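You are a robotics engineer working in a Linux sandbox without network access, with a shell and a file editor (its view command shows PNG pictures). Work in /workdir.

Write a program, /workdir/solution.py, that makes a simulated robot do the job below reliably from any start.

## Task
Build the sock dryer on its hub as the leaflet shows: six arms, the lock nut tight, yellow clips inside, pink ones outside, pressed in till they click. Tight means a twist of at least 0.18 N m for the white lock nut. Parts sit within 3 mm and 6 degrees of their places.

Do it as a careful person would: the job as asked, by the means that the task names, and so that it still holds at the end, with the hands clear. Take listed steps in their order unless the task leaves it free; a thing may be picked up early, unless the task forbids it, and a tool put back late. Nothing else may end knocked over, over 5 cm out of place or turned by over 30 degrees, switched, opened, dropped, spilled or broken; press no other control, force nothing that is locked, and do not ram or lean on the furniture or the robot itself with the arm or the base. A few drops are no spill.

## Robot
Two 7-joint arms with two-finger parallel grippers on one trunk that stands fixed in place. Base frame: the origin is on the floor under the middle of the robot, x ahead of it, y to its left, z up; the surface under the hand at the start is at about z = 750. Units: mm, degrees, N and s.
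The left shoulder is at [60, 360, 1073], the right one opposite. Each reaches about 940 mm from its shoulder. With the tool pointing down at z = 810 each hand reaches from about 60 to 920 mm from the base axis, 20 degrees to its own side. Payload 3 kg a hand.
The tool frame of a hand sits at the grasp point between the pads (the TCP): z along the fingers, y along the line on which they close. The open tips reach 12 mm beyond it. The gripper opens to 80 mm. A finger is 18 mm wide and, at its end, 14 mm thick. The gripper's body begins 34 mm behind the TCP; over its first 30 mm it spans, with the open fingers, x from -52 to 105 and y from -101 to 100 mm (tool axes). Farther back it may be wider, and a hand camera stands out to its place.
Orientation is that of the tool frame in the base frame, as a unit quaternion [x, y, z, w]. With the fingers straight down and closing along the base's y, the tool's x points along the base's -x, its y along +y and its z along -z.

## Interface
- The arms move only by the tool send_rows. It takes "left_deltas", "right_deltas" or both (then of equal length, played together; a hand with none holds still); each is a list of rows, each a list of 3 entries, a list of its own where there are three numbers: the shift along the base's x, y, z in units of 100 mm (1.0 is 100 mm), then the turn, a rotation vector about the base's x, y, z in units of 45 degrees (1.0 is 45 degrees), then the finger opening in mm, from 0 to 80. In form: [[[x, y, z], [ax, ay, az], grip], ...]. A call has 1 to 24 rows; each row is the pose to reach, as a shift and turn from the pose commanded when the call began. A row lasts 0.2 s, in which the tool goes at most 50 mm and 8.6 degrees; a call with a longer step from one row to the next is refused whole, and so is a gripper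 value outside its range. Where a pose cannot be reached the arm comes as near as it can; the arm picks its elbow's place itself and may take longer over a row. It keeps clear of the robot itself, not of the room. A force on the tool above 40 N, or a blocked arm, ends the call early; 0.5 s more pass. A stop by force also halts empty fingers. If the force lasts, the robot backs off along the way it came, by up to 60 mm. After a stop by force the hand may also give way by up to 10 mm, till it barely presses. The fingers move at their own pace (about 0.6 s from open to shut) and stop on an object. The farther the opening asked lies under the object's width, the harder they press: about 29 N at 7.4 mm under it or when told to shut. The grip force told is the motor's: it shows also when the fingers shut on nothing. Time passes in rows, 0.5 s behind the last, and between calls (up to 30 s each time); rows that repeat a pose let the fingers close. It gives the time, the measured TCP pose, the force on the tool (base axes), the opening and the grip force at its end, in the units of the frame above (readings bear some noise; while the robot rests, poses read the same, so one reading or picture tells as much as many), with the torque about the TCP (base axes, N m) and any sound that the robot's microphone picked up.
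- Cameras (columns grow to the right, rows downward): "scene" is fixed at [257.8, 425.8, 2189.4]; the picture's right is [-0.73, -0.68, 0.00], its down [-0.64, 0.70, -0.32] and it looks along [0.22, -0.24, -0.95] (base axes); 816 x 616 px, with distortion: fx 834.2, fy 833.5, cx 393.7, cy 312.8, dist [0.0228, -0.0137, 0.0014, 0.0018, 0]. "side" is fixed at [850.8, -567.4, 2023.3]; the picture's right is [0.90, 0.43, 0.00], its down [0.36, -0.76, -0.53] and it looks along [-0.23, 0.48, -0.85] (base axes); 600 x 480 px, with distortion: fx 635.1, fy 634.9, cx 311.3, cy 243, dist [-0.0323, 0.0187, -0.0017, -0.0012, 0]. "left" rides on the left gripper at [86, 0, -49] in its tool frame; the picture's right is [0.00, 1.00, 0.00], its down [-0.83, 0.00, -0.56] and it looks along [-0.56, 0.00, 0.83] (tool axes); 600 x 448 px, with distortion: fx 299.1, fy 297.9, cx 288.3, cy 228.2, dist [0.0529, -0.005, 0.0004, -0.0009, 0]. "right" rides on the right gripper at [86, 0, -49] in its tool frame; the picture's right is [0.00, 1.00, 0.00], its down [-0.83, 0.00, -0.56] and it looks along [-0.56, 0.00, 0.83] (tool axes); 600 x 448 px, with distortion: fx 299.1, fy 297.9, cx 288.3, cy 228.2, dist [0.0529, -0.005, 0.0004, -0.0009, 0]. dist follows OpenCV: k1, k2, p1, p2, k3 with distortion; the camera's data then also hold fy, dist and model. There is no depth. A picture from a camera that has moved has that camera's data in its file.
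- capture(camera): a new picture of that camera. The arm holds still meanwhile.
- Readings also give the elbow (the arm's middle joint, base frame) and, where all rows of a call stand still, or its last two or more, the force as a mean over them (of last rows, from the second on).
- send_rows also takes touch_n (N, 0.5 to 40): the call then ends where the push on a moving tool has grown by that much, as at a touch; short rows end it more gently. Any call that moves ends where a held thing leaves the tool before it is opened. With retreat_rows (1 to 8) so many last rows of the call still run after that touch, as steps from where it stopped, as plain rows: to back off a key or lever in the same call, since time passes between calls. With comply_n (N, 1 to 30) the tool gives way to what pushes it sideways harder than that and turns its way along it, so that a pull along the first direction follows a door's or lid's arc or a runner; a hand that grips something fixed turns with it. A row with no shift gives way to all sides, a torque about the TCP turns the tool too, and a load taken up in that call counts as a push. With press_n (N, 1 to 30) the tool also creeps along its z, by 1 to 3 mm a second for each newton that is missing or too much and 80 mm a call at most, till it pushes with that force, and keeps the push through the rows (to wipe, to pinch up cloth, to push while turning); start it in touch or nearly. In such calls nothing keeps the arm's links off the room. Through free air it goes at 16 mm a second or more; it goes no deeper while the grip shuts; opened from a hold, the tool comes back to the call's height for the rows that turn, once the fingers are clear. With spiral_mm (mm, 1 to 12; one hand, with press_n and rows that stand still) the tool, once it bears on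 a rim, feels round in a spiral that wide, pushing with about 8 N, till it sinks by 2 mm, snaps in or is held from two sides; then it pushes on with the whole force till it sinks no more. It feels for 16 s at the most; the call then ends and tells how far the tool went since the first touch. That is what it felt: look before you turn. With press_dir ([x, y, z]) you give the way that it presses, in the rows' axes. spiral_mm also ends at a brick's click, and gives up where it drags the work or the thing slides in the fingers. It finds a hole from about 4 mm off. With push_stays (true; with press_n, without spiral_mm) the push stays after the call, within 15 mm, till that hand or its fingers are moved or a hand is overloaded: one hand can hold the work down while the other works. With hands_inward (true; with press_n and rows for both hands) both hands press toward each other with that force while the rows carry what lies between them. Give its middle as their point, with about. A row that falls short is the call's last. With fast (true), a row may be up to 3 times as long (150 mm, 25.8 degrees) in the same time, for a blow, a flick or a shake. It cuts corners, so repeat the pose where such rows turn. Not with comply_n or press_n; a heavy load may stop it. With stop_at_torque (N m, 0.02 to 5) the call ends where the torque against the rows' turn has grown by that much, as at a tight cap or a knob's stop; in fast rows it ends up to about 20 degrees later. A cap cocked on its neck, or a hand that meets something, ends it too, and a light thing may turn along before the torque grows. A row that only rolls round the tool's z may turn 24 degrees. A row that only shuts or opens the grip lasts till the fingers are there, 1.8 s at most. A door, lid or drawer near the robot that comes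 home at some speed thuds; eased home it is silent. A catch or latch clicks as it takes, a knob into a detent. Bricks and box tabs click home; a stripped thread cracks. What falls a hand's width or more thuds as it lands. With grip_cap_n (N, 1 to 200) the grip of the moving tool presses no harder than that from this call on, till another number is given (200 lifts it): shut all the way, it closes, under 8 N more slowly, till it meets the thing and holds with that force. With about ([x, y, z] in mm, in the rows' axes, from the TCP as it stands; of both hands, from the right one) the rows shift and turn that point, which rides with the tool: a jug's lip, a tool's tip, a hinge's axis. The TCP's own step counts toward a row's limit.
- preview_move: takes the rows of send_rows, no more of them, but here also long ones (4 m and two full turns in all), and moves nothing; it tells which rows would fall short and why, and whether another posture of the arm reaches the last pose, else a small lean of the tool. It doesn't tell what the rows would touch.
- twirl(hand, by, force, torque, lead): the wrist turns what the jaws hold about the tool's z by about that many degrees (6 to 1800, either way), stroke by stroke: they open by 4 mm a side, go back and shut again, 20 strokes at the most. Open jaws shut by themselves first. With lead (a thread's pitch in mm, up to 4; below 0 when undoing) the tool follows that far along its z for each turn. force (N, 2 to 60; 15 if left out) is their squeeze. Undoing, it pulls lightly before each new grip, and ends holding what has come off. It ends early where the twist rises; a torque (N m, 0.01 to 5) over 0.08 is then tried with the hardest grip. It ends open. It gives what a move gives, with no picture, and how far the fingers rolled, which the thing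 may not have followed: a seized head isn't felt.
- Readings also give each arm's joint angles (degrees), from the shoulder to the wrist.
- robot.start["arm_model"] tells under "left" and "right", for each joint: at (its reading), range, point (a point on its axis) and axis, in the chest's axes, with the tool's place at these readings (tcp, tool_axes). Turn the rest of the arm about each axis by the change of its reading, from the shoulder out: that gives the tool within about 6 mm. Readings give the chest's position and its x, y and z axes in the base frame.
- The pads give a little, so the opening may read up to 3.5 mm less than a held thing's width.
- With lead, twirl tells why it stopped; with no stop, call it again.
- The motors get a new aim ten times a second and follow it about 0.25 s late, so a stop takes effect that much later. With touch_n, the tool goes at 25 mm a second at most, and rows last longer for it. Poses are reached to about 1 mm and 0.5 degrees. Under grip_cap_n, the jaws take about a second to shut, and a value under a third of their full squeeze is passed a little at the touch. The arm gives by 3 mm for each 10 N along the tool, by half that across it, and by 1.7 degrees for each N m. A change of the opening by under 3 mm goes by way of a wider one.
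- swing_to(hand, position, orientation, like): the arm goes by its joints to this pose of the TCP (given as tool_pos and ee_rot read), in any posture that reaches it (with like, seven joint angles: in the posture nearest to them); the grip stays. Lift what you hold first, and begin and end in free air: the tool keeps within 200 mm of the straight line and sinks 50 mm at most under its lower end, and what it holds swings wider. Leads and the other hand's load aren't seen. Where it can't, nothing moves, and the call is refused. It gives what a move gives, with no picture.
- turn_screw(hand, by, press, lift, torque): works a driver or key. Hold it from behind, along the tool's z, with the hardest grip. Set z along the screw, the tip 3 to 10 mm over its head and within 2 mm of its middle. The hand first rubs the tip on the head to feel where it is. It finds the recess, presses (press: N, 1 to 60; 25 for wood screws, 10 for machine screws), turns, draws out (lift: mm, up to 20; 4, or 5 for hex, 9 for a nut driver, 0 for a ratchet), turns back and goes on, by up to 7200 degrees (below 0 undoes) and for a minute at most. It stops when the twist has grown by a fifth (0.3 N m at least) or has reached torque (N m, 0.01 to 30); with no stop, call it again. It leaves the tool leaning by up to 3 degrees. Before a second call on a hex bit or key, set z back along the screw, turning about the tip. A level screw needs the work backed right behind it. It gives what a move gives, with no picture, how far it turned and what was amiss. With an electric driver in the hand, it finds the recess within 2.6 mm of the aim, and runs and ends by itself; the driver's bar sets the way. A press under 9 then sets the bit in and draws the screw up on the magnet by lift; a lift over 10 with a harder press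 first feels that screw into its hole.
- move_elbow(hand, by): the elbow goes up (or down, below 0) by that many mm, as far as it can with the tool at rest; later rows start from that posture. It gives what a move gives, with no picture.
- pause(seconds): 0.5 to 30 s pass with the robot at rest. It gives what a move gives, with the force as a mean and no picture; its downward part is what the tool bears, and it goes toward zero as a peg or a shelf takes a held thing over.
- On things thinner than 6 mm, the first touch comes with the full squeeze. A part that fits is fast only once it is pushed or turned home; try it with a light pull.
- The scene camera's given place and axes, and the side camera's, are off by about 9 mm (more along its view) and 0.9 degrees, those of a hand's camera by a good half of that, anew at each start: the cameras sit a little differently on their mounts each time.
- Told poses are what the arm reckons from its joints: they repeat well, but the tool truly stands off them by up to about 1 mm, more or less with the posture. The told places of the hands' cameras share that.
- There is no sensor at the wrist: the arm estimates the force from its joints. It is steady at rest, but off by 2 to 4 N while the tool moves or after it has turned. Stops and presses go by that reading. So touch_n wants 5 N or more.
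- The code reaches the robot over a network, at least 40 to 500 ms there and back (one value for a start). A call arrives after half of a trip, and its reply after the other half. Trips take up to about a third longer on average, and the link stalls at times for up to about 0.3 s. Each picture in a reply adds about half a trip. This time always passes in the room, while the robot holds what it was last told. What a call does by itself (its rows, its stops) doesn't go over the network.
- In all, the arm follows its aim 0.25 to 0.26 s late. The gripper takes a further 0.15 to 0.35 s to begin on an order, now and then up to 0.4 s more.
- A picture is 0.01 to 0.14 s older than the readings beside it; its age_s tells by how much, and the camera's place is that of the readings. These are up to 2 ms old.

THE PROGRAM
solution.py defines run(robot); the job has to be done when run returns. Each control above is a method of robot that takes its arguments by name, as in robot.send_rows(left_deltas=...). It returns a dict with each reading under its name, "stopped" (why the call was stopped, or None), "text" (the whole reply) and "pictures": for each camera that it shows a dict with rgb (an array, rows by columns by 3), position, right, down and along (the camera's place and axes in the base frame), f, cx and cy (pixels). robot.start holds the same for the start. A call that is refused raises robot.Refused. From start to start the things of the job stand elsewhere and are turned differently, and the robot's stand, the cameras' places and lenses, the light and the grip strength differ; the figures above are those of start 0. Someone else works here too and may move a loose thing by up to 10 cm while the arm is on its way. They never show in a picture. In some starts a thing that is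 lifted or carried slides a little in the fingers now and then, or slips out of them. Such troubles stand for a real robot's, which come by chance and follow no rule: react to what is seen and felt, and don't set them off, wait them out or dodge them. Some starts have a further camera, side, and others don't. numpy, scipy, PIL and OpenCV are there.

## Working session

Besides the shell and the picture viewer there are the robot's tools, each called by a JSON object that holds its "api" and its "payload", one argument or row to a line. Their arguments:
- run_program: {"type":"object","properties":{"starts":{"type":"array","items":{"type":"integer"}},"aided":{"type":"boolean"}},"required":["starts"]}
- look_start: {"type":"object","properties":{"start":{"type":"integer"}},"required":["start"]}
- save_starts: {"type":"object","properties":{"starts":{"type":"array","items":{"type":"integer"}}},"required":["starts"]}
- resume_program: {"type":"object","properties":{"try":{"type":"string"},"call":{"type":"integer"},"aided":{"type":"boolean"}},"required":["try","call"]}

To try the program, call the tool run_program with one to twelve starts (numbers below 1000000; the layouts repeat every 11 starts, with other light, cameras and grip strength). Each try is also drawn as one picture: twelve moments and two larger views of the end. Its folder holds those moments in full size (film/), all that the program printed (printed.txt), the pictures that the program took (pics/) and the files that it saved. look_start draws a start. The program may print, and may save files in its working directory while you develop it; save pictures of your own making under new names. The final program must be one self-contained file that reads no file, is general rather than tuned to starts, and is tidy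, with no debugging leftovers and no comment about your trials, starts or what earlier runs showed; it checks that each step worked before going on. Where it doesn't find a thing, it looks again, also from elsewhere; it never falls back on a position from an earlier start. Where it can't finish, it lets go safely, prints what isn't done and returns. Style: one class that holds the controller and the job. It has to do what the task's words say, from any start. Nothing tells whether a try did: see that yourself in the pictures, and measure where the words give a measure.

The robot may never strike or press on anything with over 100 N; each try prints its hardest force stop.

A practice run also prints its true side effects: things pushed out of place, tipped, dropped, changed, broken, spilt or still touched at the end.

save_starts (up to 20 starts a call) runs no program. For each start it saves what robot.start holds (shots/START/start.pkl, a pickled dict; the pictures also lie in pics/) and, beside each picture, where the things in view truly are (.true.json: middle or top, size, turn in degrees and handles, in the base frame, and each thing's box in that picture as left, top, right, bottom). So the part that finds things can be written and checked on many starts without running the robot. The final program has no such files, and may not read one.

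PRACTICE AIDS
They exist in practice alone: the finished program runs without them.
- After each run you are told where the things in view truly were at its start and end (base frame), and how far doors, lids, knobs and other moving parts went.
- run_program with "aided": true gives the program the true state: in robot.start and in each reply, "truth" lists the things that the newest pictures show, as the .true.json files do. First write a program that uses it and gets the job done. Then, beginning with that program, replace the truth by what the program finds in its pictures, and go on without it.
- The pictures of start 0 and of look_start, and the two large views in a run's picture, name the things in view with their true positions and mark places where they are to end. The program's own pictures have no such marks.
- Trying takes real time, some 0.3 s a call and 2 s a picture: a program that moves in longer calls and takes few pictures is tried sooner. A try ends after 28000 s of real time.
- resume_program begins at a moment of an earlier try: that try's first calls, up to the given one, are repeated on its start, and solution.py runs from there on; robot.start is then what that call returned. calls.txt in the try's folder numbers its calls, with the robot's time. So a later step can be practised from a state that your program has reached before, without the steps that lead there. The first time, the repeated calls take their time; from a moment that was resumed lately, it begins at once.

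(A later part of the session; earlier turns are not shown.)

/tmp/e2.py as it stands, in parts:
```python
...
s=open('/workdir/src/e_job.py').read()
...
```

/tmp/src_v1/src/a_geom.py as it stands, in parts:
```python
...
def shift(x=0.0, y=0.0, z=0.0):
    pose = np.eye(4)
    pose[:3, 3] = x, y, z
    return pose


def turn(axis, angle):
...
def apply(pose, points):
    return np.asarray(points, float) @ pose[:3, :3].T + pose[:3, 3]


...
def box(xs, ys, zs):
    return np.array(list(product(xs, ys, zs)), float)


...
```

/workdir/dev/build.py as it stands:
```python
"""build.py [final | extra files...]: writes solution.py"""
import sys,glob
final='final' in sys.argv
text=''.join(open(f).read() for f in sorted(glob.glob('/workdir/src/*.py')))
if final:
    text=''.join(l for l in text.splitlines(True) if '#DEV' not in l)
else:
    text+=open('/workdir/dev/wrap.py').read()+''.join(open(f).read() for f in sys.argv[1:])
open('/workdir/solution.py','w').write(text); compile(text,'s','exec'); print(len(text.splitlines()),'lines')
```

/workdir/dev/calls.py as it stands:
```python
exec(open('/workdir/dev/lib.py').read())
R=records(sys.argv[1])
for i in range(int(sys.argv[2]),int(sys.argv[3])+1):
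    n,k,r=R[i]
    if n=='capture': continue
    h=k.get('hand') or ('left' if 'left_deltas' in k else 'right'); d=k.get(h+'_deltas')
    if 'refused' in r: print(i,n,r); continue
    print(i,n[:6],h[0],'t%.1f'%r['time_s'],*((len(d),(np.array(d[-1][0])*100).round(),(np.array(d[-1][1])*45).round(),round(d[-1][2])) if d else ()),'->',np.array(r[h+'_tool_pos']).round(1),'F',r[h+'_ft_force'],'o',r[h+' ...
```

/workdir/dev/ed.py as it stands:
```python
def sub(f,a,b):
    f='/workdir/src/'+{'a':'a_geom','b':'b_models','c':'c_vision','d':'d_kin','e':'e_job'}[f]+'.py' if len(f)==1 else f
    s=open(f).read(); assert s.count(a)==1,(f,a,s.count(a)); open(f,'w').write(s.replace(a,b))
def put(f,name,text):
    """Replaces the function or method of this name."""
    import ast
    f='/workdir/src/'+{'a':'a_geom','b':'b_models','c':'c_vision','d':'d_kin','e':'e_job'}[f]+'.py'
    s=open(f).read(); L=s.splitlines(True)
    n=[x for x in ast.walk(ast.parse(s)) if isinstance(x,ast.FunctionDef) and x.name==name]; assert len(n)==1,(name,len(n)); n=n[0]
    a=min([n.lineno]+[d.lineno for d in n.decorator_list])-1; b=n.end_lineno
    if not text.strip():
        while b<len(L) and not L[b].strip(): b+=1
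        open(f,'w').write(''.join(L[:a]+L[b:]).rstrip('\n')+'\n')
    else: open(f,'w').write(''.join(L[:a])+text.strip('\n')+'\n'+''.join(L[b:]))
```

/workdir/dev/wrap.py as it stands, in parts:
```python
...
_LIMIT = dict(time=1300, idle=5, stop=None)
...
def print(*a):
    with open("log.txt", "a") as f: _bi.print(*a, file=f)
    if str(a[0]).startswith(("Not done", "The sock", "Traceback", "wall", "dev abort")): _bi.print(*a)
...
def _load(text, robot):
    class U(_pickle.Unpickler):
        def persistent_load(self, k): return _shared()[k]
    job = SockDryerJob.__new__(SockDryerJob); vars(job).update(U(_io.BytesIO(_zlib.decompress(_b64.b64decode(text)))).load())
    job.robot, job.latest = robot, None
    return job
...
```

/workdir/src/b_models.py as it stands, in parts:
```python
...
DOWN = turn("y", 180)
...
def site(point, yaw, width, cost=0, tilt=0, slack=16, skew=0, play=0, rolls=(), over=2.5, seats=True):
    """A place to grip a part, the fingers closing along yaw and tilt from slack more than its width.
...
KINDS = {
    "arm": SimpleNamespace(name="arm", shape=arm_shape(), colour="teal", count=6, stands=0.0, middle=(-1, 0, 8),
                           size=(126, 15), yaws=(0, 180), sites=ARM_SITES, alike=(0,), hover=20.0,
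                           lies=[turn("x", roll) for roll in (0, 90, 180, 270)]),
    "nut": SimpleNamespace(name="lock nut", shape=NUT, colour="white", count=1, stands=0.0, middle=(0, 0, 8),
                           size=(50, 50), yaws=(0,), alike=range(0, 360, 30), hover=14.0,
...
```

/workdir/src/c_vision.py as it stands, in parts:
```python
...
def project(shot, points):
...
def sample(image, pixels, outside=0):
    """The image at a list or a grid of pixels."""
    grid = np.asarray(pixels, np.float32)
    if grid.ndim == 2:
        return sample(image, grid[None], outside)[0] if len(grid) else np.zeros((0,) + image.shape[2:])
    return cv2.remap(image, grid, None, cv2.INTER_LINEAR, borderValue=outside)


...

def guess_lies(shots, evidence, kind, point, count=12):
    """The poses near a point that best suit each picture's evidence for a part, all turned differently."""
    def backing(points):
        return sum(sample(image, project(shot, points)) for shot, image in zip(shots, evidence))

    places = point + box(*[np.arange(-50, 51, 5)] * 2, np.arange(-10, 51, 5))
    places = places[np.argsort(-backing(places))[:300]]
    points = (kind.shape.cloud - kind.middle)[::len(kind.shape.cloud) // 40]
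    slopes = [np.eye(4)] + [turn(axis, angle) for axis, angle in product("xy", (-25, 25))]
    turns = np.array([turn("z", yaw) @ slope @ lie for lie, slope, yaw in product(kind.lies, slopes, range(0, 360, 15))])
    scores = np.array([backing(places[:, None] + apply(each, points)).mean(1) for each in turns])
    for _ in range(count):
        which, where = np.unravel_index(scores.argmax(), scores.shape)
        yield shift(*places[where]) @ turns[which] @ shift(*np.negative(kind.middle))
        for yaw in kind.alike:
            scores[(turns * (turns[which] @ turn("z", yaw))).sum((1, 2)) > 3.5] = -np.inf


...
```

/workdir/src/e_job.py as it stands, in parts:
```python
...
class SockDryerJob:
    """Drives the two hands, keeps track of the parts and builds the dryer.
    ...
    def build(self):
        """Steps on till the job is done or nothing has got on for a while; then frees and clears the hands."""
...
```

```bash
cd /workdir; cat > /tmp/e.py <<'EOF'
exec(open('dev/ed.py').read())
put('c','guess_lies','''
def guess_lies(shots, evidence, kind, point, count=16):
    """The poses near a point that best suit each picture's evidence for a part, all turned differently."""
    def backing(points):
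        return sum(sample(image, project(shot, points)) for shot, image in zip(shots, evidence))

    places = point + box(*[np.arange(-60, 61, 5)] * 2, np.arange(-9, 52, 5))
    places = places[np.argsort(-backing(places))[:600]]
    points = (kind.shape.cloud - kind.middle)[::len(kind.shape.cloud) // 40]
    slopes = [np.eye(4)] + [turn(axis, angle) for axis, angle in product("xy", (-25, 25))]
    turns, scores = [], []
    for lie, slope, yaw in product(kind.lies, slopes, range(0, 360, 12)):
        turns.append(turn("z", yaw) @ slope @ lie)
        scores.append(backing(places[:, None] + apply(turns[-1], points)).mean(1) + slope[2, 2])
    turns, scores = np.array(turns), np.array(scores)
    for _ in range(count):
        which, where = np.unravel_index(scores.argmax(), scores.shape)
        yield shift(*places[where]) @ turns[which] @ shift(*np.negative(kind.middle))
        for yaw in kind.alike:
            scores[(turns * (turns[which] @ turn("z", yaw))).sum((1, 2)) > 3.5] = -np.inf
''')
EOF
python3 /tmp/e.py; (python3 dev/ex1.py arm 0 16 > /tmp/a1.txt &) ; python3 dev/ex1.py pink 8 18 | grep -A1 lie; python3 dev/ex1.py nut 0 6| grep -A2 lie; sleep 5; grep -A2 lie /tmp/a1.txt
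```

```text
8 lie 1 -> [0.  0.1] 6s true score 0.83
      guess [5.  4.1] fit [0.  0.1] 0.83
--
9 lie 3 -> [0.  0.1] 5s true score 0.77
      guess [ 5.  20.1] fit [0.  0.1] 0.77
--
10 lie 3 -> [0.  0.1] 5s true score 0.83
      guess [4.1 5.7] fit [0.  0.1] 0.85
--
11 lie 0 -> [0.1 0.3] 7s true score 0.84
      guess [ 3.  22.3] fit [0.1 0.3] 0.84
--
12 lie 1 -> [0.  0.2] 8s true score 0.84
      guess [2.2 7.5] fit [0.  0.2] 0.84
--
13 lie 3 -> [0.  0.1] 8s true score 0.83
      guess [ 3.  46.1] fit [0.  0.1] 0.84
--
14 lie 3 -> [0.1 1. ] 8s true score 0.78
      guess [ 4.3 45.6] fit [0.1 1. ] 0.78
--
15 lie 2 -> [0.1 0.2] 8s true score 0.82
      guess [14.8 40.3] fit [0.1 0.2] 0.82
--
16 lie 2 -> [0.1 0.4] 7s true score 0.84
      guess [2.8 6.7] fit [0.1 0.4] 0.84
--
17 lie 3 -> [0.  0.1] 7s true score 0.76
      guess [ 5.5 12.5] fit [0.  0.1] 0.76
0 lie 2 -> [0.  0.3] 6s true score 0.87
      guess [2.6 0.1] fit [0.  0.3] 0.87
      guess [14.  58.1] fit [0.  6.5] 0.87
--
1 lie 1 -> [ 0.  11.5] 6s true score 0.84
      guess [4.4 5.5] fit [ 0.  11.5] 0.84
      guess [ 23.7 145. ] fit [ 22.7 166.8] 0.14
--
2 lie 2 -> [0.  0.4] 5s true score 0.88
      guess [ 5.5 25.2] fit [0.  0.4] 0.88
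      guess [ 6.1 25.2] fit [0.  0.4] 0.88
--
3 lie 2 -> [ 0.  14.6] 5s true score 0.86
      guess [10.9 25. ] fit [ 0.  14.6] 0.86
      guess [12.6 25.8] fit [0.  2.3] 0.85
--
4 lie 2 -> [0. 8.] 4s true score 0.86
      guess [ 5.5 28.1] fit [0. 8.] 0.86
      guess [ 3.  25.5] fit [0.  0.2] 0.86
--
5 lie 2 -> [ 0.  14.8] 5s true score 0.88
      guess [ 5.4 27.3] fit [ 0.  14.8] 0.88
      guess [ 5.5 25.5] fit [0.  7.3] 0.88
0 lie 2 -> [0. 0.] 5s true score 0.77
      guess [ 5.7 25.7] fit [0. 0.] 0.77
      guess [ 9.6 90.2] fit [11.8 94.7] 0.53
--
1 lie 2 -> [0.  0.1] 5s true score 0.76
      guess [ 8.  25.8] fit [0.  0.1] 0.76
      guess [ 5.7 25.6] fit [0.  0.1] 0.76
--
2 lie 1 -> [0.  0.2] 5s true score 0.83
      guess [4.7 2.9] fit [0.  0.2] 0.83
      guess [ 8.2 41.3] fit [0.  0.2] 0.83
--
3 lie 0 -> [0. 0.] 6s true score 0.76
      guess [3.  6.4] fit [0. 0.] 0.76
      guess [ 11.8 180. ] fit [ 16.9 179.9] 0.51
--
4 lie 3 -> [0.1 0.2] 6s true score 0.85
      guess [10.   6.9] fit [0.1 0.2] 0.85
      guess [10.2 38.2] fit [0.1 0.2] 0.85
--
5 lie 3 -> [0.  0.2] 7s true score 0.84
      guess [4.  5.1] fit [0.  0.2] 0.84
      guess [ 15.7 155. ] fit [ 15.5 179.7] 0.63
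--
6 lie 2 -> [0. 0.] 7s true score 0.76
      guess [ 2.6 25.2] fit [0. 0.] 0.76
      guess [ 15.8 155. ] fit [ 16.7 179.6] 0.49
--
7 lie 2 -> [0.  0.1] 7s true score 0.74
      guess [ 5.6 25.2] fit [0.  0.1] 0.74
      guess [ 2.6 25.2] fit [0.  0.1] 0.74
--
8 lie 1 -> [0. 0.] 8s true score 0.78
      guess [3.8 4.1] fit [0. 0.] 0.78
      guess [  2.6 180. ] fit [  2.4 180. ] 0.50
--
9 lie 3 -> [0.1 0.1] 7s true score 0.77
      guess [4.1 3.9] fit [0.1 0.1] 0.77
      guess [ 17.4 180. ] fit [ 15.6 179.7] 0.59
--
10 lie 3 -> [0.  0.1] 7s true score 0.82
      guess [2.5 6.3] fit [0.  0.1] 0.82
      guess [ 15.2 180. ] fit [ 15.6 179.5] 0.62
--
11 lie 0 -> [0. 0.] 7s true score 0.78
      guess [2.2 1.7] fit [0. 0.] 0.77
      guess [ 11.2 180. ] fit [ 15.5 180. ] 0.70
--
12 lie 1 -> [0. 0.] 7s true score 0.83
      guess [3.5 4.5] fit [0. 0.] 0.83
      guess [ 17.8 180. ] fit [ 15.5 180. ] 0.67
--
13 lie 3 -> [0. 0.] 6s true score 0.80
      guess [ 6.9 25.1] fit [0. 0.] 0.80
      guess [ 3.9 25.1] fit [0.  0.1] 0.80
--
14 lie 3 -> [0.1 0.5] 6s true score 0.82
      guess [2.8 2.4] fit [0.1 0.5] 0.82
      guess [ 16.7 180. ] fit [ 15.6 179.3] 0.60
--
15 lie 2 -> [0.1 0.6] 6s true score 0.71
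      guess [ 6.4 25.3] fit [0.1 0.6] 0.71
      guess [17.3 40.3] fit [0.1 0.6] 0.71
```

```bash
cd /workdir; cat > dev/x_drop.py <<'EOF'

# staged drops: the fingers are opened in the middle of a lift or a carry
_LIMIT.update(time=2600, idle=8)
_PLAN = dict(arm=1, nut=0.5, yellow=1, pink=1)
class Dropper:
    def __init__(self, robot):
        self._r, self.start, self.Refused = robot, robot.start, robot.Refused
        self.rng = np.random.default_rng(int(_time.time() * 1000) % 100000 + int(abs(robot.start["left_tool_pos"][0]) * 10))
        self.due = {}
        for n, c in _PLAN.items():
            c = int(c) + (self.rng.random() < c % 1)
            self.due[KINDS[n].name] = set(self.rng.choice(KINDS[n].count, c, replace=False).tolist())
        self.early = self.rng.random() < 0.25
    @property
    def count(self): return self._r.count
    def __getattr__(self, name): return getattr(self._r, name)
    def send_rows(self, **kw):
        h = "left" if "left_deltas" in kw else "right"; job = self.job; hand = job.hands[h == "right"]; rows = kw[h + "_deltas"]; part = hand.load
        if part and len(kw) == 1 and len(rows) > (3 if self.early else 7) and rows[-1][2] == 0:
            n = sum(s.part is not None and s.kind is part.kind for s in job.seats)
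            if n in self.due[part.kind.name]:
                self.due[part.kind.name].discard(n); self.early = self.rng.random() < 0.25
                k = int(self.rng.integers(1, len(rows) - 2)); w = part.grasp.site.width + 8
                rows = rows[:k] + [[a, b, w] for a, b, _ in rows[k:k + 3]]
                self._r.send_rows(**{h + "_deltas": rows[:23] + rows[:23][-1:]})
                for _ in range(2): r = self._r.send_rows(**{h + "_deltas": [[[0, 0, 0], [0, 0, 0], 0]]})
                print("  ** STAGED DROP", part.kind.name, r[h + "_tool_pos"])
                return {**r, "stopped": "staged"}
        return self._r.send_rows(**kw)
def _run(robot):
    d = Dropper(robot); d.job = SockDryerJob(d); d.job.build()
EOF
cat > dev/brief.sh <<'EOF'
#!/bin/bash
# brief.sh RUN : the notable lines of a run
for d in "$@"; do echo "== $d"; grep -E "Planning anew|While clear|STAGED|EXAMINED|HAND OVER|LAY DOWN|untangle|SHOVE|STRAIGHTEN|swing|Not done|is built|abort|Traceback|Error|REST|since the first|40 N|crack|elbow|wall|blocked|left the" $d/log.txt | cut -c1-${W:-150} | uniq; done
EOF
sed -i 's/job.robot, job.latest = robot, None/job.robot = robot/' dev/wrap.py
python3 dev/build.py dev/x_drop.py
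```

```text
2026 lines
```

{"api": "run_program", "payload": {
  "starts": [1,4,6,9],
  "aided": true
}}

```text
start 1: the program ran to its end; ended at 880 s after 331 calls; force stops 0; side effects: none; picture: runs/012_start1/film.png
truly, at the start (base frame, mm): teal dryer arm middle [369.0, 258.0, 758.0], turned -160.0 degrees; teal dryer arm middle [422.0, 348.0, 758.0], turned 20.0 degrees; teal dryer arm middle [411.0, 448.0, 758.0], turned 150.0 degrees; teal dryer arm middle [515.0, 320.0, 758.0], turned 92.0 degrees; teal dryer arm middle [655.0, 272.0, 758.0], turned 9.0 degrees; teal dryer arm middle [643.0, 393.0, 758.0], turned 43.0 degrees; yellow swivel clip middle [373.0, -143.0, 788.0], turned 2.0 degrees; yellow swivel clip middle [387.0, -186.0, 788.0], turned 13.0 degrees; yellow swivel clip middle [400.0, -229.0, 788.0], turned 24.0 degrees; yellow swivel clip middle [417.0, -129.0, 788.0], turned 5.0 degrees; yellow swivel clip middle [431.0, -172.0, 788.0], turned 16.0 degrees; yellow swivel clip middle [444.0, -215.0, 788.0], turned 27.0 degrees; pink swivel clip middle [549.0, -216.0, 788.0], turned -3.0 degrees; pink swivel clip middle [558.0, -260.0, 788.0], turned 8.0 degrees; pink swivel clip middle [567.0, -304.0, 788.0], turned 19.0 degrees; pink swivel clip middle [594.0, -207.0, 788.0], turned 0.0 degrees
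truly, at the end (base frame, mm): teal dryer arm middle [446.0, 9.0, 836.0], turned -151.0 degrees; teal dryer arm middle [592.0, 6.0, 836.0], turned -31.0 degrees; teal dryer arm middle [447.0, 92.0, 836.0], turned 150.0 degrees; teal dryer arm middle [521.0, 134.0, 836.0], turned 89.0 degrees; teal dryer arm middle [520.0, -34.0, 836.0], turned -90.0 degrees; teal dryer arm middle [593.0, 91.0, 836.0], turned 30.0 degrees; yellow swivel clip middle [593.0, 6.0, 867.0], turned 149.0 degrees; yellow swivel clip middle [446.0, 8.0, 867.0], turned 30.0 degrees; yellow swivel clip middle [521.0, 135.0, 867.0], turned 89.0 degrees; yellow swivel clip middle [446.0, 93.0, 867.0], turned -30.0 degrees; yellow swivel clip middle [594.0, 91.0, 867.0], turned 30.0 degrees; yellow swivel clip middle [520.0, -35.0, 867.0], turned 90.0 degrees; pink swivel clip middle [401.0, 119.0, 867.0], turned -30.0 degrees; pink swivel clip middle [520.0, -87.0, 867.0], turned 90.0 degrees; pink swivel clip middle [401.0, -17.0, 867.0], turned 29.0 degrees; pink swivel clip middle [639.0, 117.0, 867.0], turned 30.0 degrees
The sock dryer is built.
wall 1191 cpu 100

start 4: the program ran to its end; ended at 1245 s after 410 calls; force stops 1, the hardest at 40 N; side effects: none; picture: runs/012_start4/film.png
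truly, at the start (base frame, mm): teal dryer arm middle [521.0, 190.0, 758.0], turned 88.0 degrees; teal dryer arm middle [698.0, 386.0, 758.0], turned -163.0 degrees; teal dryer arm middle [541.0, 327.0, 758.0], turned -43.0 degrees; teal dryer arm middle [718.0, 236.0, 758.0], turned 37.0 degrees; teal dryer arm middle [540.0, 437.0, 758.0], turned 13.0 degrees; teal dryer arm middle [833.0, 381.0, 758.0], turned 106.0 degrees; yellow swivel clip middle [542.0, -185.0, 788.0], turned 0.0 degrees; yellow swivel clip middle [554.0, -228.0, 788.0], turned 11.0 degrees; yellow swivel clip middle [565.0, -272.0, 788.0], turned 22.0 degrees; yellow swivel clip middle [587.0, -173.0, 788.0], turned 3.0 degrees; yellow swivel clip middle [598.0, -217.0, 788.0], turned 14.0 degrees; yellow swivel clip middle [610.0, -260.0, 788.0], turned 25.0 degrees; pink swivel clip middle [670.0, -155.0, 788.0], turned -11.0 degrees; pink swivel clip middle [673.0, -200.0, 788.0], turned 0.0 degrees; pink swivel clip middle [676.0, -245.0, 788.0], turned 11.0 degrees; pink swivel clip middle [716.0, -152.0, 788.0], turned -8.0 degrees
truly, at the end (base frame, mm): teal dryer arm middle [598.0, 6.0, 836.0], turned -149.0 degrees; teal dryer arm middle [597.0, 91.0, 836.0], turned 150.0 degrees; teal dryer arm middle [670.0, -35.0, 836.0], turned -90.0 degrees; teal dryer arm middle [669.0, 133.0, 836.0], turned 91.0 degrees; teal dryer arm middle [743.0, 7.0, 836.0], turned -30.0 degrees; teal dryer arm middle [742.0, 92.0, 836.0], turned 31.0 degrees; yellow swivel clip middle [742.0, 93.0, 867.0], turned 31.0 degrees; yellow swivel clip middle [597.0, 6.0, 867.0], turned 31.0 degrees; yellow swivel clip middle [596.0, 92.0, 867.0], turned 150.0 degrees; yellow swivel clip middle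 [744.0, 7.0, 867.0], turned -30.0 degrees; yellow swivel clip middle [669.0, 134.0, 867.0], turned 91.0 degrees; yellow swivel clip middle [670.0, -36.0, 867.0], turned 90.0 degrees; pink swivel clip middle [553.0, -21.0, 867.0], turned 31.0 degrees; pink swivel clip middle [787.0, 120.0, 867.0], turned 31.0 degrees; pink swivel clip middle [670.0, -88.0, 867.0], turned 90.0 degrees; pink swivel clip middle [789.0, -19.0, 867.0], turned -31.0 degrees
The sock dryer is built.
wall 1565 cpu 160

start 6: the program ran to its end; ended at 936 s after 327 calls; force stops 0; side effects: none; picture: runs/012_start6/film.png
truly, at the start (base frame, mm): teal dryer arm middle [583.0, 310.0, 758.0], turned -20.0 degrees; teal dryer arm middle [425.0, 388.0, 758.0], turned 175.0 degrees; teal dryer arm middle [722.0, 124.0, 758.0], turned 36.0 degrees; teal dryer arm middle [483.0, 153.0, 758.0], turned -67.0 degrees; teal dryer arm middle [728.0, 239.0, 758.0], turned 25.0 degrees; teal dryer arm middle [392.0, 152.0, 758.0], turned 111.0 degrees; yellow swivel clip middle [416.0, -311.0, 788.0], turned -26.0 degrees; yellow swivel clip middle [408.0, -355.0, 788.0], turned -15.0 degrees; yellow swivel clip middle [399.0, -399.0, 788.0], turned -4.0 degrees; yellow swivel clip middle [461.0, -320.0, 788.0], turned -23.0 degrees; yellow swivel clip middle [453.0, -364.0, 788.0], turned -12.0 degrees; yellow swivel clip middle [444.0, -408.0, 788.0], turned -1.0 degrees; pink swivel clip middle [638.0, -314.0, 788.0], turned 0.0 degrees; pink swivel clip middle [650.0, -357.0, 788.0], turned 11.0 degrees; pink swivel clip middle [662.0, -401.0, 788.0], turned 22.0 degrees; pink swivel clip middle [683.0, -302.0, 788.0], turned 3.0 degrees
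truly, at the end (base frame, mm): teal dryer arm middle [571.0, -134.0, 836.0], turned -89.0 degrees; teal dryer arm middle [497.0, -8.0, 836.0], turned 151.0 degrees; teal dryer arm middle [643.0, -6.0, 836.0], turned 31.0 degrees; teal dryer arm middle [498.0, -92.0, 836.0], turned -149.0 degrees; teal dryer arm middle [643.0, -91.0, 836.0], turned -29.0 degrees; teal dryer arm middle [570.0, 35.0, 836.0], turned 91.0 degrees; yellow swivel clip middle [644.0, -92.0, 867.0], turned -30.0 degrees; yellow swivel clip middle [497.0, -93.0, 867.0], turned 31.0 degrees; yellow swivel clip middle [570.0, 36.0, 867.0], turned 91.0 degrees; yellow swivel clip middle [496.0, -8.0, 867.0], turned -29.0 degrees; yellow swivel clip middle [643.0, -6.0, 867.0], turned 32.0 degrees; yellow swivel clip middle [571.0, -134.0, 867.0], turned 91.0 degrees; pink swivel clip middle [451.0, 18.0, 867.0], turned -29.0 degrees; pink swivel clip middle [688.0, 21.0, 867.0], turned 32.0 degrees; pink swivel clip middle [689.0, -117.0, 867.0], turned -30.0 degrees; pink swivel clip middle [453.0, -119.0, 867.0], turned 31.0 degrees
The sock dryer is built.
wall 1228 cpu 97

start 9: the program ran to its end; ended at 1151 s after 417 calls; force stops 0; side effects: none; picture: runs/012_start9/film.png
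truly, at the start (base frame, mm): teal dryer arm middle [588.0, 174.0, 758.0], turned -105.0 degrees; teal dryer arm middle [439.0, -106.0, 758.0], turned -106.0 degrees; teal dryer arm middle [478.0, 201.0, 758.0], turned -126.0 degrees; teal dryer arm middle [819.0, 361.0, 758.0], turned -121.0 degrees; teal dryer arm middle [764.0, 155.0, 758.0], turned -86.0 degrees; teal dryer arm middle [567.0, 345.0, 758.0], turned 158.0 degrees; yellow swivel clip middle [474.0, -228.0, 788.0], turned -10.0 degrees; yellow swivel clip middle [478.0, -273.0, 788.0], turned 1.0 degrees; yellow swivel clip middle [482.0, -318.0, 788.0], turned 12.0 degrees; yellow swivel clip middle [520.0, -224.0, 788.0], turned -7.0 degrees; yellow swivel clip middle [524.0, -269.0, 788.0], turned 4.0 degrees; yellow swivel clip middle [528.0, -313.0, 788.0], turned 15.0 degrees; pink swivel clip middle [674.0, -300.0, 788.0], turned 5.0 degrees; pink swivel clip middle [689.0, -343.0, 788.0], turned 16.0 degrees; pink swivel clip middle [704.0, -385.0, 788.0], turned 27.0 degrees; pink swivel clip middle [717.0, -285.0, 788.0], turned 8.0 degrees
truly, at the end (base frame, mm): teal dryer arm middle [619.0, -134.0, 836.0], turned -91.0 degrees; teal dryer arm middle [620.0, 35.0, 836.0], turned 90.0 degrees; teal dryer arm middle [694.0, -9.0, 836.0], turned 29.0 degrees; teal dryer arm middle [692.0, -93.0, 836.0], turned -31.0 degrees; teal dryer arm middle [547.0, -91.0, 836.0], turned -150.0 degrees; teal dryer arm middle [548.0, -7.0, 836.0], turned 150.0 degrees; yellow swivel clip middle [694.0, -8.0, 867.0], turned 29.0 degrees; yellow swivel clip middle [619.0, -135.0, 867.0], turned 90.0 degrees; yellow swivel clip middle [693.0, -94.0, 867.0], turned -31.0 degrees; yellow swivel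 clip middle [547.0, -7.0, 867.0], turned -31.0 degrees; yellow swivel clip middle [620.0, 35.0, 867.0], turned -89.0 degrees; yellow swivel clip middle [546.0, -92.0, 867.0], turned 30.0 degrees; pink swivel clip middle [501.0, -117.0, 867.0], turned 30.0 degrees; pink swivel clip middle [740.0, 17.0, 867.0], turned -150.0 degrees; pink swivel clip middle [618.0, -187.0, 867.0], turned 90.0 degrees; pink swivel clip middle [502.0, 20.0, 867.0], turned -32.0 degrees
dev abort at 25 mounted
wall 1624 cpu 275
```

```bash
cd /workdir; dev/brief.sh runs/012_start*
```

```text
== runs/012_start1
  ** STAGED DROP arm [572.6, 80.9, 879.6]
Planning anew: the arm slipped out of the left hand.
[97 206s] EXAMINED arm [590. 143. 840.] [601.47 146.12 828.07  -0.27  -0.08  32.42] score 0.83
[129 443s] elbow right [[46.0, 21.0, 0.0, 92.0, -14.0, 82.0, -41.0], [103.0, 57.0, -84.0, 90.0, 37.0, 90.0, -74.0]] [ 111.02 -144.65   98.98]
[131 444s] STRAIGHTEN [445.  89.]
[137 457s] STRAIGHTEN [445.  92.]
[143 469s] STRAIGHTEN [593.   7.]
  ** STAGED DROP yellow clip [575.9, -7.0, 927.1]
Planning anew: the yellow clip slipped out of the right hand.
[166 523s] EXAMINED yellow clip [531. -33. 840.] [503.88 -55.34 849.77  33.86 106.98 106.21] score 0.66
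[232 660s] STRAIGHTEN [520. 135.]
  ** STAGED DROP pink clip [454.5, -3.7, 967.4]
Planning anew: the pink clip slipped out of the right hand.
[264 728s] EXAMINED pink clip [434. -54. 840.] [ 460.11  -50.77  840.41  134.53    4.87 -114.84] score 0.74
[268 748s] HAND OVER pink clip to right site (0, 0, 43) [0. 1. 0.] lean 0 cost 49 173 [-0.26 -0.55 -0.79] [ 0.26  0.55 -0.79]
The sock dryer is built.
wall 1191 cpu 100
== runs/012_start4
[20 59s] elbow left [[35.0, 30.0, -0.0, 97.0, -34.0, 52.0, -121.0], [77.0, 42.0, -50.0, 99.0, 6.0, 46.0, -144.0]] [69.83 97.56 32.17]
  ** STAGED DROP arm [675.6, 256.1, 879.7]
Planning anew: the arm slipped out of the left hand.
[77 198s] EXAMINED arm [678. 323. 758.] [ 677.46  322.81  750.41   -0.16   -0.77 -174.89] score 0.89
[116 302s]   to REST [610. 155.] cost 125
  ** STAGED DROP lock nut [622.3, 134.4, 897.3]
Planning anew: the lock nut slipped out of the right hand.
[128 331s] EXAMINED lock nut [647. 111. 840.] [652.54  84.39 843.76   0.57   0.42 -40.99] score 0.74
[150 544s] STRAIGHTEN [667. 135.]
[156 558s] STRAIGHTEN [595.  90.]
  ** STAGED DROP yellow clip [571.0, -204.7, 966.6]
Planning anew: the yellow clip slipped out of the right hand.
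[235 743s] EXAMINED yellow clip [ 581. -192.  762.] [ 565.12 -220.96  772.59   16.83  118.93  117.2 ] score 0.73
[239 759s] HAND OVER yellow clip to right site (0, 0, 38) [1. 0. 0.] lean 12 cost 44 191 [-0.58 -0.76 -0.29] [ 0.04  0.57 -0.82]
[257 805s] STRAIGHTEN [742.  94.]
[264 826s] STRAIGHTEN [596.  91.]
[278 867s] EXAMINED pink clip [ 670. -154.  793.] [ 670.35 -154.42  765.92   -0.67    0.41  168.38] score 0.75
  ** STAGED DROP pink clip [712.3, -223.0, 967.7]
Planning anew: the pink clip slipped out of the right hand.
[304 934s] EXAMINED pink clip [ 768. -220.  762.] [ 750.73 -206.11  762.6    31.74   95.45  -28.01] score 0.72
    [306] send_rows: stopped in row 7 (right hand): the force on the tool passed its limit at 40 N (the readings are from after the stop) | 
Planning anew: the right hand did not get through: stopped in row 7 (right hand): the force on the tool passed its limit at 40 N (the readings are fro
Planning anew: the fingers met something on their way in.
[316 1003s] LAY DOWN pink clip [ 875. -245.  796.] -200.78
[330 1039s] EXAMINED pink clip [ 885. -253.  762.] [ 905.1  -267.7   762.68 -114.96   38.54   97.59] score 0.77
[335 1063s] HAND OVER pink clip to left site (0, 0, 43) [0. 1. 0.] lean 12 cost 53 179 [-0.26  0.57 -0.78] [ 0.26 -0.57 -0.78]
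[396 1210s] STRAIGHTEN [744.  10.]
[402 1224s] STRAIGHTEN [742.   6.]
The sock dryer is built.
wall 1565 cpu 160
== runs/012_start6
[63 155s] elbow left [[11.0, 41.0, -0.0, 101.0, 0.0, 39.0, 36.0], [50.0, 53.0, -45.0, 98.0, 47.0, 50.0, 10.0]] [ 33.6  130.95  43.88]
  ** STAGED DROP arm [562.3, 259.9, 895.1]
Planning anew: the arm slipped out of the left hand.
[89 209s] EXAMINED arm [584. 311. 758.] [585.4  310.32 750.23  -0.64  -0.08 -18.06] score 0.78
[117 290s]   to REST [690. -50.] cost 113
  ** STAGED DROP yellow clip [460.0, -259.0, 967.5]
Planning anew: the yellow clip slipped out of the right hand.
[208 646s] EXAMINED yellow clip [ 459. -271.  762.] [ 447.31 -291.82  767.42  -55.34   93.83   41.93] score 0.75
[212 666s] HAND OVER yellow clip to left site (0, 0, 38) [0. 1. 0.] lean 12 cost 46 176 [-0.26  0.65 -0.71] [-0.26 -0.65 -0.71]
  ** STAGED DROP pink clip [669.1, -332.8, 921.9]
Planning anew: the pink clip slipped out of the right hand.
[296 851s] EXAMINED pink clip [ 663. -321.  762.] [ 660.24 -351.93  772.33   12.28 -122.06 -120.57] score 0.73
[301 872s] HAND OVER pink clip to left site (0, 0, 43) [0. 1. 0.] lean 0 cost 22 157 [-0.36  0.62 -0.7 ] [ 0.24 -0.67 -0.7 ]
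[310 899s] elbow right [[-25.0, -59.0, -0.0, 142.0, -0.0, 97.0, -25.0], [-68.0, -66.0, 20.0, 140.0, 19.0, 103.0, -54.0]] [-134.98 -150.15   33.89]
[319 914s] STRAIGHTEN [568.  35.]
[326 934s] elbow left [[-25.0, -59.0, -0.0, 142.0, 0.0, 97.0, -25.0], [23.0, -67.0, -23.0, 140.0, -21.0, 105.0, 8.0]] [  24.17 -229.57   43.13]
The sock dryer is built.
wall 1228 cpu 97
== runs/012_start9
Planning anew: the arm is not where it was seen.
[50 118s] EXAMINED arm [807. 207. 758.] [813.09 214.04 750.12   0.34  -0.67 -96.86] score 0.82
    [58] send_rows: stopped in row 3 (left hand): it sank and bears again, or is held from two sides | the left tool went since the first touch: [-1.4
  ** STAGED DROP arm [575.0, 119.4, 879.4]
Planning anew: the arm slipped out of the left hand.
[77 187s] EXAMINED arm [551. 211. 762.] [588.85 192.02 766.7  -21.44   1.6  152.7 ] score 0.84
[127 314s]   to REST [560.  54.] cost 112
  ** STAGED DROP lock nut [496.6, -287.0, 883.5]
Planning anew: the lock nut slipped out of the right hand.
[138 332s] EXAMINED lock nut [ 386. -301.  762.] [ 451.78 -373.99  770.37  105.81  145.43   -0.19] score 0.73
[142 349s] HAND OVER lock nut to left site (0, 0, 15) [0.3 1.  0. ] lean 0 cost 0 217 [-0.04  0.99 -0.1 ] [-0.04 -0.99 -0.1 ]
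[153 382s] elbow left [[36.0, 37.0, -0.0, 92.0, 0.0, 51.0, -39.0], [80.0, 56.0, -58.0, 89.0, 51.0, 65.0, -66.0]] [ 86.3  117.4   61.04]
[170 594s] STRAIGHTEN [616.  34.]
[176 606s] STRAIGHTEN [618.  35.]
[182 618s] STRAIGHTEN [693.  -8.]
[188 632s] STRAIGHTEN [ 620. -135.]
[194 646s] STRAIGHTEN [546. -93.]
[200 660s] STRAIGHTEN [546.  -8.]
[206 675s] STRAIGHTEN [693. -93.]
[221 708s] EXAMINED yellow clip [ 499. -320.  762.] [ 481.36 -316.23  767.89   -2.94  -24.66 -165.51] score 0.71
  ** STAGED DROP yellow clip [543.7, -109.7, 922.0]
Planning anew: the yellow clip slipped out of the right hand.
[267 805s] EXAMINED yellow clip [ 489. -261.  762.] [ 505.98 -232.31  772.37   85.52  -35.09  -33.19] score 0.69
[273 828s] LAY DOWN yellow clip [461. 205. 798.] -212.7
[289 875s] EXAMINED yellow clip [483. 198. 762.] [509.32 193.86 756.77  63.84 -79.02 -78.34] score 0.7
[293 891s] HAND OVER yellow clip to left site (0, 0, 38) [0. 1. 0.] lean 0 cost 14 149 [-0.18  0.71 -0.68] [-0.18 -0.71 -0.68]
Planning anew: the yellow clip sits in the fingers otherwise than planned.
[315 941s] untangle right [-102.6  -32.4  113.5  139.5   51.9   38.5  -45.8]
  ** STAGED DROP pink clip [664.7, -301.3, 847.4]
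Planning anew: the pink clip slipped out of the right hand.
[350 1006s] EXAMINED pink clip [ 673. -301.  793.] [ 673.29 -301.06  765.68   -0.37   -0.12    6.98] score 0.65
[366 1046s] elbow right [[15.0, 18.0, 0.0, 122.0, 19.0, 38.0, -89.0], [-47.0, 39.0, 64.0, 121.0, -34.0, 42.0, -53.0]] [-38.12 161.38  51.  ]
    [409] send_rows: stopped in row 20 (right hand): the held thing left the tool | heard: thud
Planning anew: the pink clip slipped out of the right hand.
[417 1150s] EXAMINED pink clip [ 725. -164.  762.] [ 722.39 -182.72  756.95   14.09  122.24  119.44] score 0.66
Planning anew: no further pink clip can be reached.
dev abort at 25 mounted
wall 1624 cpu 275
```

```bash
cd /workdir; awk '/^\[2(6[4-9]|[7-9][0-9]) |^\[3[0-3][0-9] /,0' runs/012_start4/log.txt | awk '/^\[34[0-9] /{exit}1' | grep -v "  seen" | cut -c1-230; python3 dev/calls.py runs/012_start4 304 320
```

```text
[264 826s]   hub [-0.4  -0.24  0.34] score 0.78 view 0.23
[264 826s]   yaw 0.32
[264 826s] STRAIGHTEN [596.  91.]
[267 842s]   grip 13.4 27.8 [ 1.8 -0.3  0. ] [ 0.25 -0.21  0.57  0.02  0.12 -0.05]
[271 847s]   hub [-0.68  0.09 -0.31] score 0.86 view 0.22
[271 847s]   yaw 0.19
[278 867s] EXAMINED pink clip [ 670. -154.  793.] [ 670.35 -154.42  765.92   -0.67    0.41  168.38] score 0.75
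[278 867s] PICK pink clip right [ 670. -154.  766.   -1.    0.  168.] site (0, 0, 38) [1. 0. 0.] lean 0 twist 0 cost 28
[280 878s]   hover [-0.39  0.2  -0.   -0.   -0.   -0.36] d 139.86 known True
[281 883s]   grip 12.6 27.8 [ 0.1  0.8 -0.4] [ 0.25  0.19  0.22  0.01 -0.05  0.19]
[282 885s]   to seat [552. -20.] cost 29
[284 888s]   load [-1.14 -0.06  0.74 -0.51  0.79 -0.06] score 0.54 merit 0.52 0.56
    [285] send_rows:  | heard: snap
[285 892s]   insert [ 0.18  0.62 -0.21] F [-2.7 -0.1  6.1] snap
[288 895s] PICK pink clip right [ 722. -240.  766.   -0.   -0.   13.] site (0, 0, 38) [0. 1. 0.] lean 12 twist 0 cost 19
[290 903s]   hover [-0.15 -0.11  0.03 -0.48 -0.   -2.25] d 140.42 known True
[291 907s]   grip 11.8 27.6 [-0.6 -0.6  0.7] [-0.78  0.04  0.18  0.   -0.05 -0.23]
[292 909s]   to seat [667. 187.] cost 50
    [293] send_rows:  | heard: thud
  ** STAGED DROP pink clip [712.3, -223.0, 967.7]
Planning anew: the pink clip slipped out of the right hand.
[297 916s] look [ 717. -232.  750.] [0, 0, 0, 1]
[304 934s] EXAMINED pink clip [ 768. -220.  762.] [ 750.73 -206.11  762.6    31.74   95.45  -28.01] score 0.72
[304 934s] PICK pink clip right [ 751. -206.  763.   32.   95.  -28.] site (0, 0, 38) [0. 1. 0.] lean 1 twist 0 cost 12
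    [306] send_rows: stopped in row 7 (right hand): the force on the tool passed its limit at 40 N (the readings are from after the stop) | 
Planning anew: the right hand did not get through: stopped in row 7 (right hand): the force on the tool passed its limit at 40 N (the readings are from after the stop); the commanded pose is now the measured one.
[307 960s] PICK pink clip right [ 751. -206.  763.   32.   95.  -28.] site (0, 0, 38) [0. 1. 0.] lean 1 twist 0 cost 12
[309 974s]   hover [ 0.18  0.17  0.    0.    0.   -0.05] d 144.58 known True
    [310] send_rows: stopped in row 2 (right hand): the force on the tool changed by as much as was asked | 
Planning anew: the fingers met something on their way in.
[311 977s] PICK pink clip right [ 751. -206.  763.   32.   95.  -28.] site (0, 0, 38) [0. 1. 0.] lean 12 twist 0 cost 20
[314 997s]   hover [-0.07  0.19 -0.02 -0.03  0.    0.12] d 132.03 known True
[315 1001s]   grip 11.8 26.9 [ 0.1  0.  -0.2] [ 0.03  0.07  0.33 -0.1   0.05 -0.11]
[316 1003s] LAY DOWN pink clip [ 875. -245.  796.] -200.78
[323 1023s] look [ 884. -252.  750.] [0, 0, 0, 1]
[330 1039s] EXAMINED pink clip [ 885. -253.  762.] [ 905.1  -267.7   762.68 -114.96   38.54   97.59] score 0.77
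[330 1039s] PICK pink clip right [ 905. -268.  763. -115.   39.   98.] site (0, 0, 14) [0. 1. 0.] lean 34 twist 0 cost 56
[333 1056s]   hover [ 0.17  0.33  0.11 -0.04  0.    0.06] d 141.37 known True
[334 1061s]   grip 11.4 27.4 [ 1.   2.  -0.2] [ 0.16 -0.1  -0.5   0.1   0.09 -0.04]
[335 1063s] HAND OVER pink clip to left site (0, 0, 43) [0. 1. 0.] lean 12 cost 53 179 [-0.26  0.57 -0.78] [ 0.26 -0.57 -0.78]
[337 1070s]   load [-0.87 -0.06  2.53 -0.04 -3.99  0.12] score 0.65 merit 0.4 0.64
305 send_r r t956.0 24 [ 18. -21. -17.] [  1.   2. 164.] 22 -> [ 776.6 -223.9  853.6] F [0.6, -2.6, 0.0] o 21.6 J [  4  48  10  80 -10  54 -88] 
306 send_r r t958.7 7 [  4.  -5. -49.] [ 1.  0. 38.] 22 -> [ 781.6 -229.   808.1] F [1.5, -1.6, -0.5] o 21.6 J [  -2   53   16   78  -17   50 -124] 
307 send_r r t960.2 3 [-2.  2. 43.] [ -1.   1. -11.] 22 -> [ 780.  -227.8  851. ] F [1.9, -1.8, -1.7] o 21.6 J [  -1   49   15   78  -15   55 -114] 
308 send_r r t974.1 4 [  1.  -1. -46.] [ 0.  0. 10.] 22 -> [ 781.1 -228.9  807. ] F [-1.5, -4.1, 5.0] o 21.6 J [  -2   54   16   78  -17   50 -124] 
310 send_r r t976.3 9 [ -0.  -0. -42.] [-0.  0. -0.] 0 -> [ 781.6 -228.4  806. ] F [-0.7, -0.5, -1.8] o 21.6 J [  -2   54   16   78  -17   50 -124] 
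311 send_r r t977.4 1 [-1. -0. -1.] [-0.  0. -0.] 22 -> [ 779.7 -228.9  805.6] F [-0.9, -1.1, 0.8] o 21.6 J [  -1   54   16   77  -18   52 -123] 
312 send_r r t995.2 24 [ 6. -5.  1.] [ -13.    9. -162.] 22 -> [ 786.8 -233.4  806.6] F [-2.9, 2.5, -1.3] o 21.6 J [12 59 -6 65 15 65 22] 
313 send_r r t996.8 4 [ 1. -1.  0.] [ -2.   2. -17.] 22 -> [ 787.2 -234.3  805.9] F [-3.7, 2.7, 0.6] o 21.6 J [13 59 -9 64 18 65 38] 
315 send_r r t1001.3 9 [ -6.   5. -39.] [-1.  1.  0.] 0 -> [ 781.2 -229.3  766.2] F [0.1, 0.0, -0.2] o 11.8 J [14 63 -8 63 18 64 38] 
316 send_r r t1003.2 5 [ 7. -5. 39.] [-0. -0. -0.] 0 -> [ 787.9 -233.9  805.6] F [-0.3, 0.3, -1.9] o 11.8 J [13 61 -8 62 17 68 38] 
317 send_r r t1011.2 24 [ 79. -10.  -8.] [  0.  -5. 163.] 0 -> [ 867.2 -244.3  797.2] F [2.2, -1.8, -0.9] o 11.8 J [   5   71    8   48  -18   56 -108] 
318 send_r r t1012.9 4 [ 8. -1. -1.] [-4. -0. 17.] 0 -> [ 875.  -245.2  795.8] F [3.6, -3.3, -0.2] o 11.8 J [   5   73   10   45  -21   55 -124] 
319 send_r r t1015.7 9 [ -0.   0. -29.] [-0. -0. -0.] 0 -> [ 875.2 -244.9  767.2] F [-1.3, 0.8, 0.1] o 11.8 J [   6   78   10   40  -21   55 -124] 
320 send_r r t1017.4 2 [0. 0. 0.] [ 0.  0. -0.] 24 -> [ 875.3 -245.1  767.4] F [-1.0, 0.8, -0.3] o 23.8 J [   6   78   10   40  -21   55 -124] 
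```

```bash
cd /workdir; awk '/^\[16[0-9] /,0' runs/012_start9/log.txt | awk '/^\[23[0-9] /{exit}1' | cut -c1-150
```

```text
[160 496s]   twirl [619.9  -50.5  866.22] 54.9 [-1.5  1.7 -0.4] [ 26.   39.9  12.3  92.2 -11.1  48.9 -33.2] 
[161 496s]   nut [-0.18 -0.8  20.57 -0.39 -0.02  0.  ] score 0.65
    [163] twirl:  | fingers rolled: 720.0 | strokes: 6
[163 552s]   twirl [619.8  -50.   861.02] 53.5 [ 1.9  0.5 -1.3] [ 24.2  40.7  14.2  91.9 -12.3  49.  -32.4] 
[164 552s]   nut [ 0.02 -0.59 16.38 -0.43  0.09  0.  ] score 0.67
    [166] twirl: the twist at the wrist rose to the torque asked for | fingers rolled: 209.0 | strokes: 5
[166 590s]   twirl [620.   -50.2  860.52] 55.0 [ 0.4 -0.1  0.2] [ 23.4  41.   15.3  91.8 -13.4  49.2 -35.9] 
[167 590s]   nut [-0.42 -0.75 15.24 -0.52 -0.1   0.  ] score 0.62
[170 594s]   hub [-0.29 -0.31  1.05] score 0.73 view 0.33
[170 594s]   yaw 1.16
[170 594s]   seen arm [-0.05  1.8  -0.    1.78] score 0.64 view 0.84 col 0.94
[170 594s]   seen arm [0.24 1.93 0.   2.07] score 0.84 view 0.89 col 0.98
[170 594s]   seen arm [-0.17  1.76 -0.    1.98] score 0.64 view 0.88 col 0.9
[170 594s]   seen arm [-0.    1.73 -0.    1.99] score 0.65 view 0.84 col 0.88
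[170 594s]   seen arm [-0.16  1.75 -0.    2.  ] score 0.74 view 0.86 col 0.96
[170 594s]   seen arm [-0.21  1.71  0.    1.77] score 0.67 view 0.83 col 0.93
[170 594s] STRAIGHTEN [616.  34.]
[172 601s]   grip 13.3 26.9 [ 2.7 -1.3  0.2] [-0.01  1.08  0.18 -0.25  0.24 -0.01]
[176 606s]   hub [ 0.   -0.36  0.14] score 0.75 view 0.33
[176 606s]   yaw -0.28
[176 606s]   seen arm [ 0.02  1.94 -0.    1.77] score 0.63 view 0.84 col 0.94
[176 606s]   seen arm [0.33 1.85 0.   2.06] score 0.85 view 0.89 col 0.98
[176 606s]   seen arm [-0.14  1.63 -0.    1.95] score 0.64 view 0.85 col 0.91
[176 606s]   seen arm [-0.12  1.6  -0.    1.98] score 0.65 view 0.84 col 0.88
[176 606s]   seen arm [-0.25  1.75 -0.    1.91] score 0.75 view 0.86 col 0.95
[176 606s]   seen arm [-0.34  1.83 -0.    1.78] score 0.68 view 0.83 col 0.94
[176 606s] STRAIGHTEN [618.  35.]
[178 613s]   grip 13.3 26.7 [-0.5 -0.4 -0.2] [ 0.6   0.41 -0.22 -0.   -0.16  0.01]
[182 618s]   hub [-0.25 -0.26 -0.46] score 0.75 view 0.33
[182 618s]   yaw -0.97
[182 618s]   seen arm [-0.01  1.75 -0.    1.7 ] score 0.65 view 0.84 col 0.95
[182 618s]   seen arm [0.3  1.02 0.   1.05] score 0.85 view 0.89 col 0.99
[182 618s]   seen arm [-0.12  1.48 -0.    1.89] score 0.65 view 0.85 col 0.92
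[182 618s]   seen arm [-0.01  1.45 -0.    1.8 ] score 0.66 view 0.84 col 0.89
[182 618s]   seen arm [-0.32  1.51 -0.    1.83] score 0.75 view 0.86 col 0.96
[182 618s]   seen arm [-0.29  1.66 -0.    1.65] score 0.67 view 0.83 col 0.93
[182 618s] STRAIGHTEN [693.  -8.]
[184 627s]   grip 13.3 27.1 [ 2.3 -0.1  0.4] [-1.12 -0.26 -0.12 -0.17  0.19  0.04]
[188 632s]   hub [-0.19 -0.   -1.03] score 0.76 view 0.33
[188 632s]   yaw -1.0
[188 632s]   seen arm [-0.04 -0.09 -0.    0.09] score 0.77 view 0.86 col 0.97
[188 632s]   seen arm [0.16 0.81 0.   1.12] score 0.68 view 0.84 col 0.94
[188 632s]   seen arm [-0.3   1.62 -0.    1.76] score 0.65 view 0.85 col 0.91
[188 632s]   seen arm [-0.25  1.71 -0.    1.72] score 0.85 view 0.89 col 0.96
[188 632s]   seen arm [-0.68  1.66 -0.    1.91] score 0.65 view 0.84 col 0.92
[188 632s]   seen arm [-0.24  1.5  -0.    1.7 ] score 0.69 view 0.83 col 0.91
[188 632s] STRAIGHTEN [ 620. -135.]
[190 642s]   grip 13.3 26.8 [0.8 0.8 0.1] [-0.53 -0.03 -0.12  0.08  0.08  0.1 ]
[194 646s]   hub [-0.15 -0.07 -0.56] score 0.76 view 0.27
[194 646s]   yaw -1.05
[194 646s]   seen arm [-0.01  0.14 -0.    0.1 ] score 0.64 view 0.84 col 0.94
[194 646s]   seen arm [ 0.39  0.94 -0.    1.11] score 0.86 view 0.9 col 0.99
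[194 646s]   seen arm [-0.29  1.52 -0.    2.  ] score 0.64 view 0.85 col 0.9
[194 646s]   seen arm [-0.15  1.55 -0.    1.99] score 0.66 view 0.84 col 0.88
[194 646s]   seen arm [-0.35 -0.43 -0.   -0.09] score 0.74 view 0.86 col 0.94
[194 646s]   seen arm [-0.3   1.77 -0.    1.71] score 0.67 view 0.83 col 0.93
[194 646s] STRAIGHTEN [546. -93.]
[196 655s]   grip 13.3 26.6 [1.1 0.1 1.7] [ 0.43  0.58  0.28  0.05  0.25 -0.16]
[200 660s]   hub [-0.26  0.02 -1.06] score 0.76 view 0.33
[200 660s]   yaw -1.07
[200 660s]   seen arm [0.11 0.   0.   0.22] score 0.86 view 0.89 col 0.99
[200 660s]   seen arm [ 0.2   0.88 -0.    1.27] score 0.65 view 0.86 col 0.94
[200 660s]   seen arm [ 0.06  1.71 -0.    1.94] score 0.67 view 0.84 col 0.9
[200 660s]   seen arm [ 0.04  0.13 -0.    0.66] score 0.72 view 0.86 col 0.93
[200 660s]   seen arm [-0.14 -0.38  0.   -0.19] score 0.64 view 0.84 col 0.91
[200 660s]   seen arm [-0.19  1.64 -0.    1.64] score 0.65 view 0.84 col 0.93
[200 660s] STRAIGHTEN [546.  -8.]
[202 670s]   grip 13.3 27.0 [2.5 0.2 0.4] [-0.17  0.65  0.28 -0.25 -0.05  0.01]
[206 675s]   hub [-0.12  0.05 -1.68] score 0.8 view 0.27
[206 675s]   yaw -1.19
[206 675s]   seen arm [ 0.07  0.15 -0.    0.4 ] score 0.76 view 0.83 col 0.95
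[206 675s]   seen arm [ 0.29  1.21 -0.    1.09] score 0.65 view 0.85 col 0.93
[206 675s]   seen arm [ 0.07 -0.11 -0.    0.15] score 0.73 view 0.87 col 0.94
[206 675s]   seen arm [-0.15  0.43 -0.    0.5 ] score 0.71 view 0.85 col 0.91
[206 675s]   seen arm [-0.51 -0.3  -0.    0.07] score 0.64 view 0.84 col 0.9
[206 675s]   seen arm [-0.22  1.72 -0.    1.83] score 0.76 view 0.83 col 0.94
[206 675s] STRAIGHTEN [693. -93.]
[209 689s]   grip 13.3 27.2 [1.2 0.1 0.6] [ 0.22 -0.26 -0.91  0.11 -0.03 -0.26]
[213 693s]   hub [-0.07 -0.19 -1.06] score 0.72 view 0.33
[213 693s]   yaw -1.06
[213 693s]   seen arm [0.17 0.11 0.   0.27] score 0.67 view 0.83 col 0.94
[213 693s]   seen arm [ 0.19  1.06 -0.    1.13] score 0.66 view 0.86 col 0.94
[213 693s]   seen arm [ 0.07 -0.27 -0.    0.17] score 0.87 view 0.89 col 0.97
[213 693s]   seen arm [-0.31  0.08 -0.    0.58] score 0.67 view 0.85 col 0.92
[213 693s]   seen arm [-0.18 -0.35 -0.   -0.02] score 0.68 view 0.83 col 0.93
[213 693s]   seen arm [ 0.03 -0.59  0.   -0.25] score 0.75 view 0.86 col 0.96
[215 696s] look [ 482. -318.  750.] [0, 0, 1, 0]
[221 708s] EXAMINED yellow clip [ 499. -320.  762.] [ 481.36 -316.23  767.89   -2.94  -24.66 -165.51] score 0.71
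[221 708s] PICK yellow clip right [ 481. -316.  768.   -3.  -25. -166.] site (0, 0, 38) [1. 0. 0.] lean 13 twist 0 cost 34
[223 718s]   hover [ 0.09 -0.03  0.02  0.1   0.03 -0.49] d 142.74 known True
[224 721s]   grip 12.0 26.9 [0.1 0.7 0.7] [ 0.55 -0.83  0.09  0.07 -0.09  0.39]
[225 723s]   to seat [692. -95.] cost 35
[227 726s]   load [-2.31  0.14  1.5  -0.3   1.19 -0.06] score 0.48 merit 0.48 0.52
[227 726s]   seen arm [-0.37 -0.56 -0.   -0.12] score 0.8 view 0.86 col 0.95
    [228] send_rows:  | heard: snap
[228 730s]   insert [ 0.72  0.68 -0.54] F [1.  1.2 4. ] snap
```

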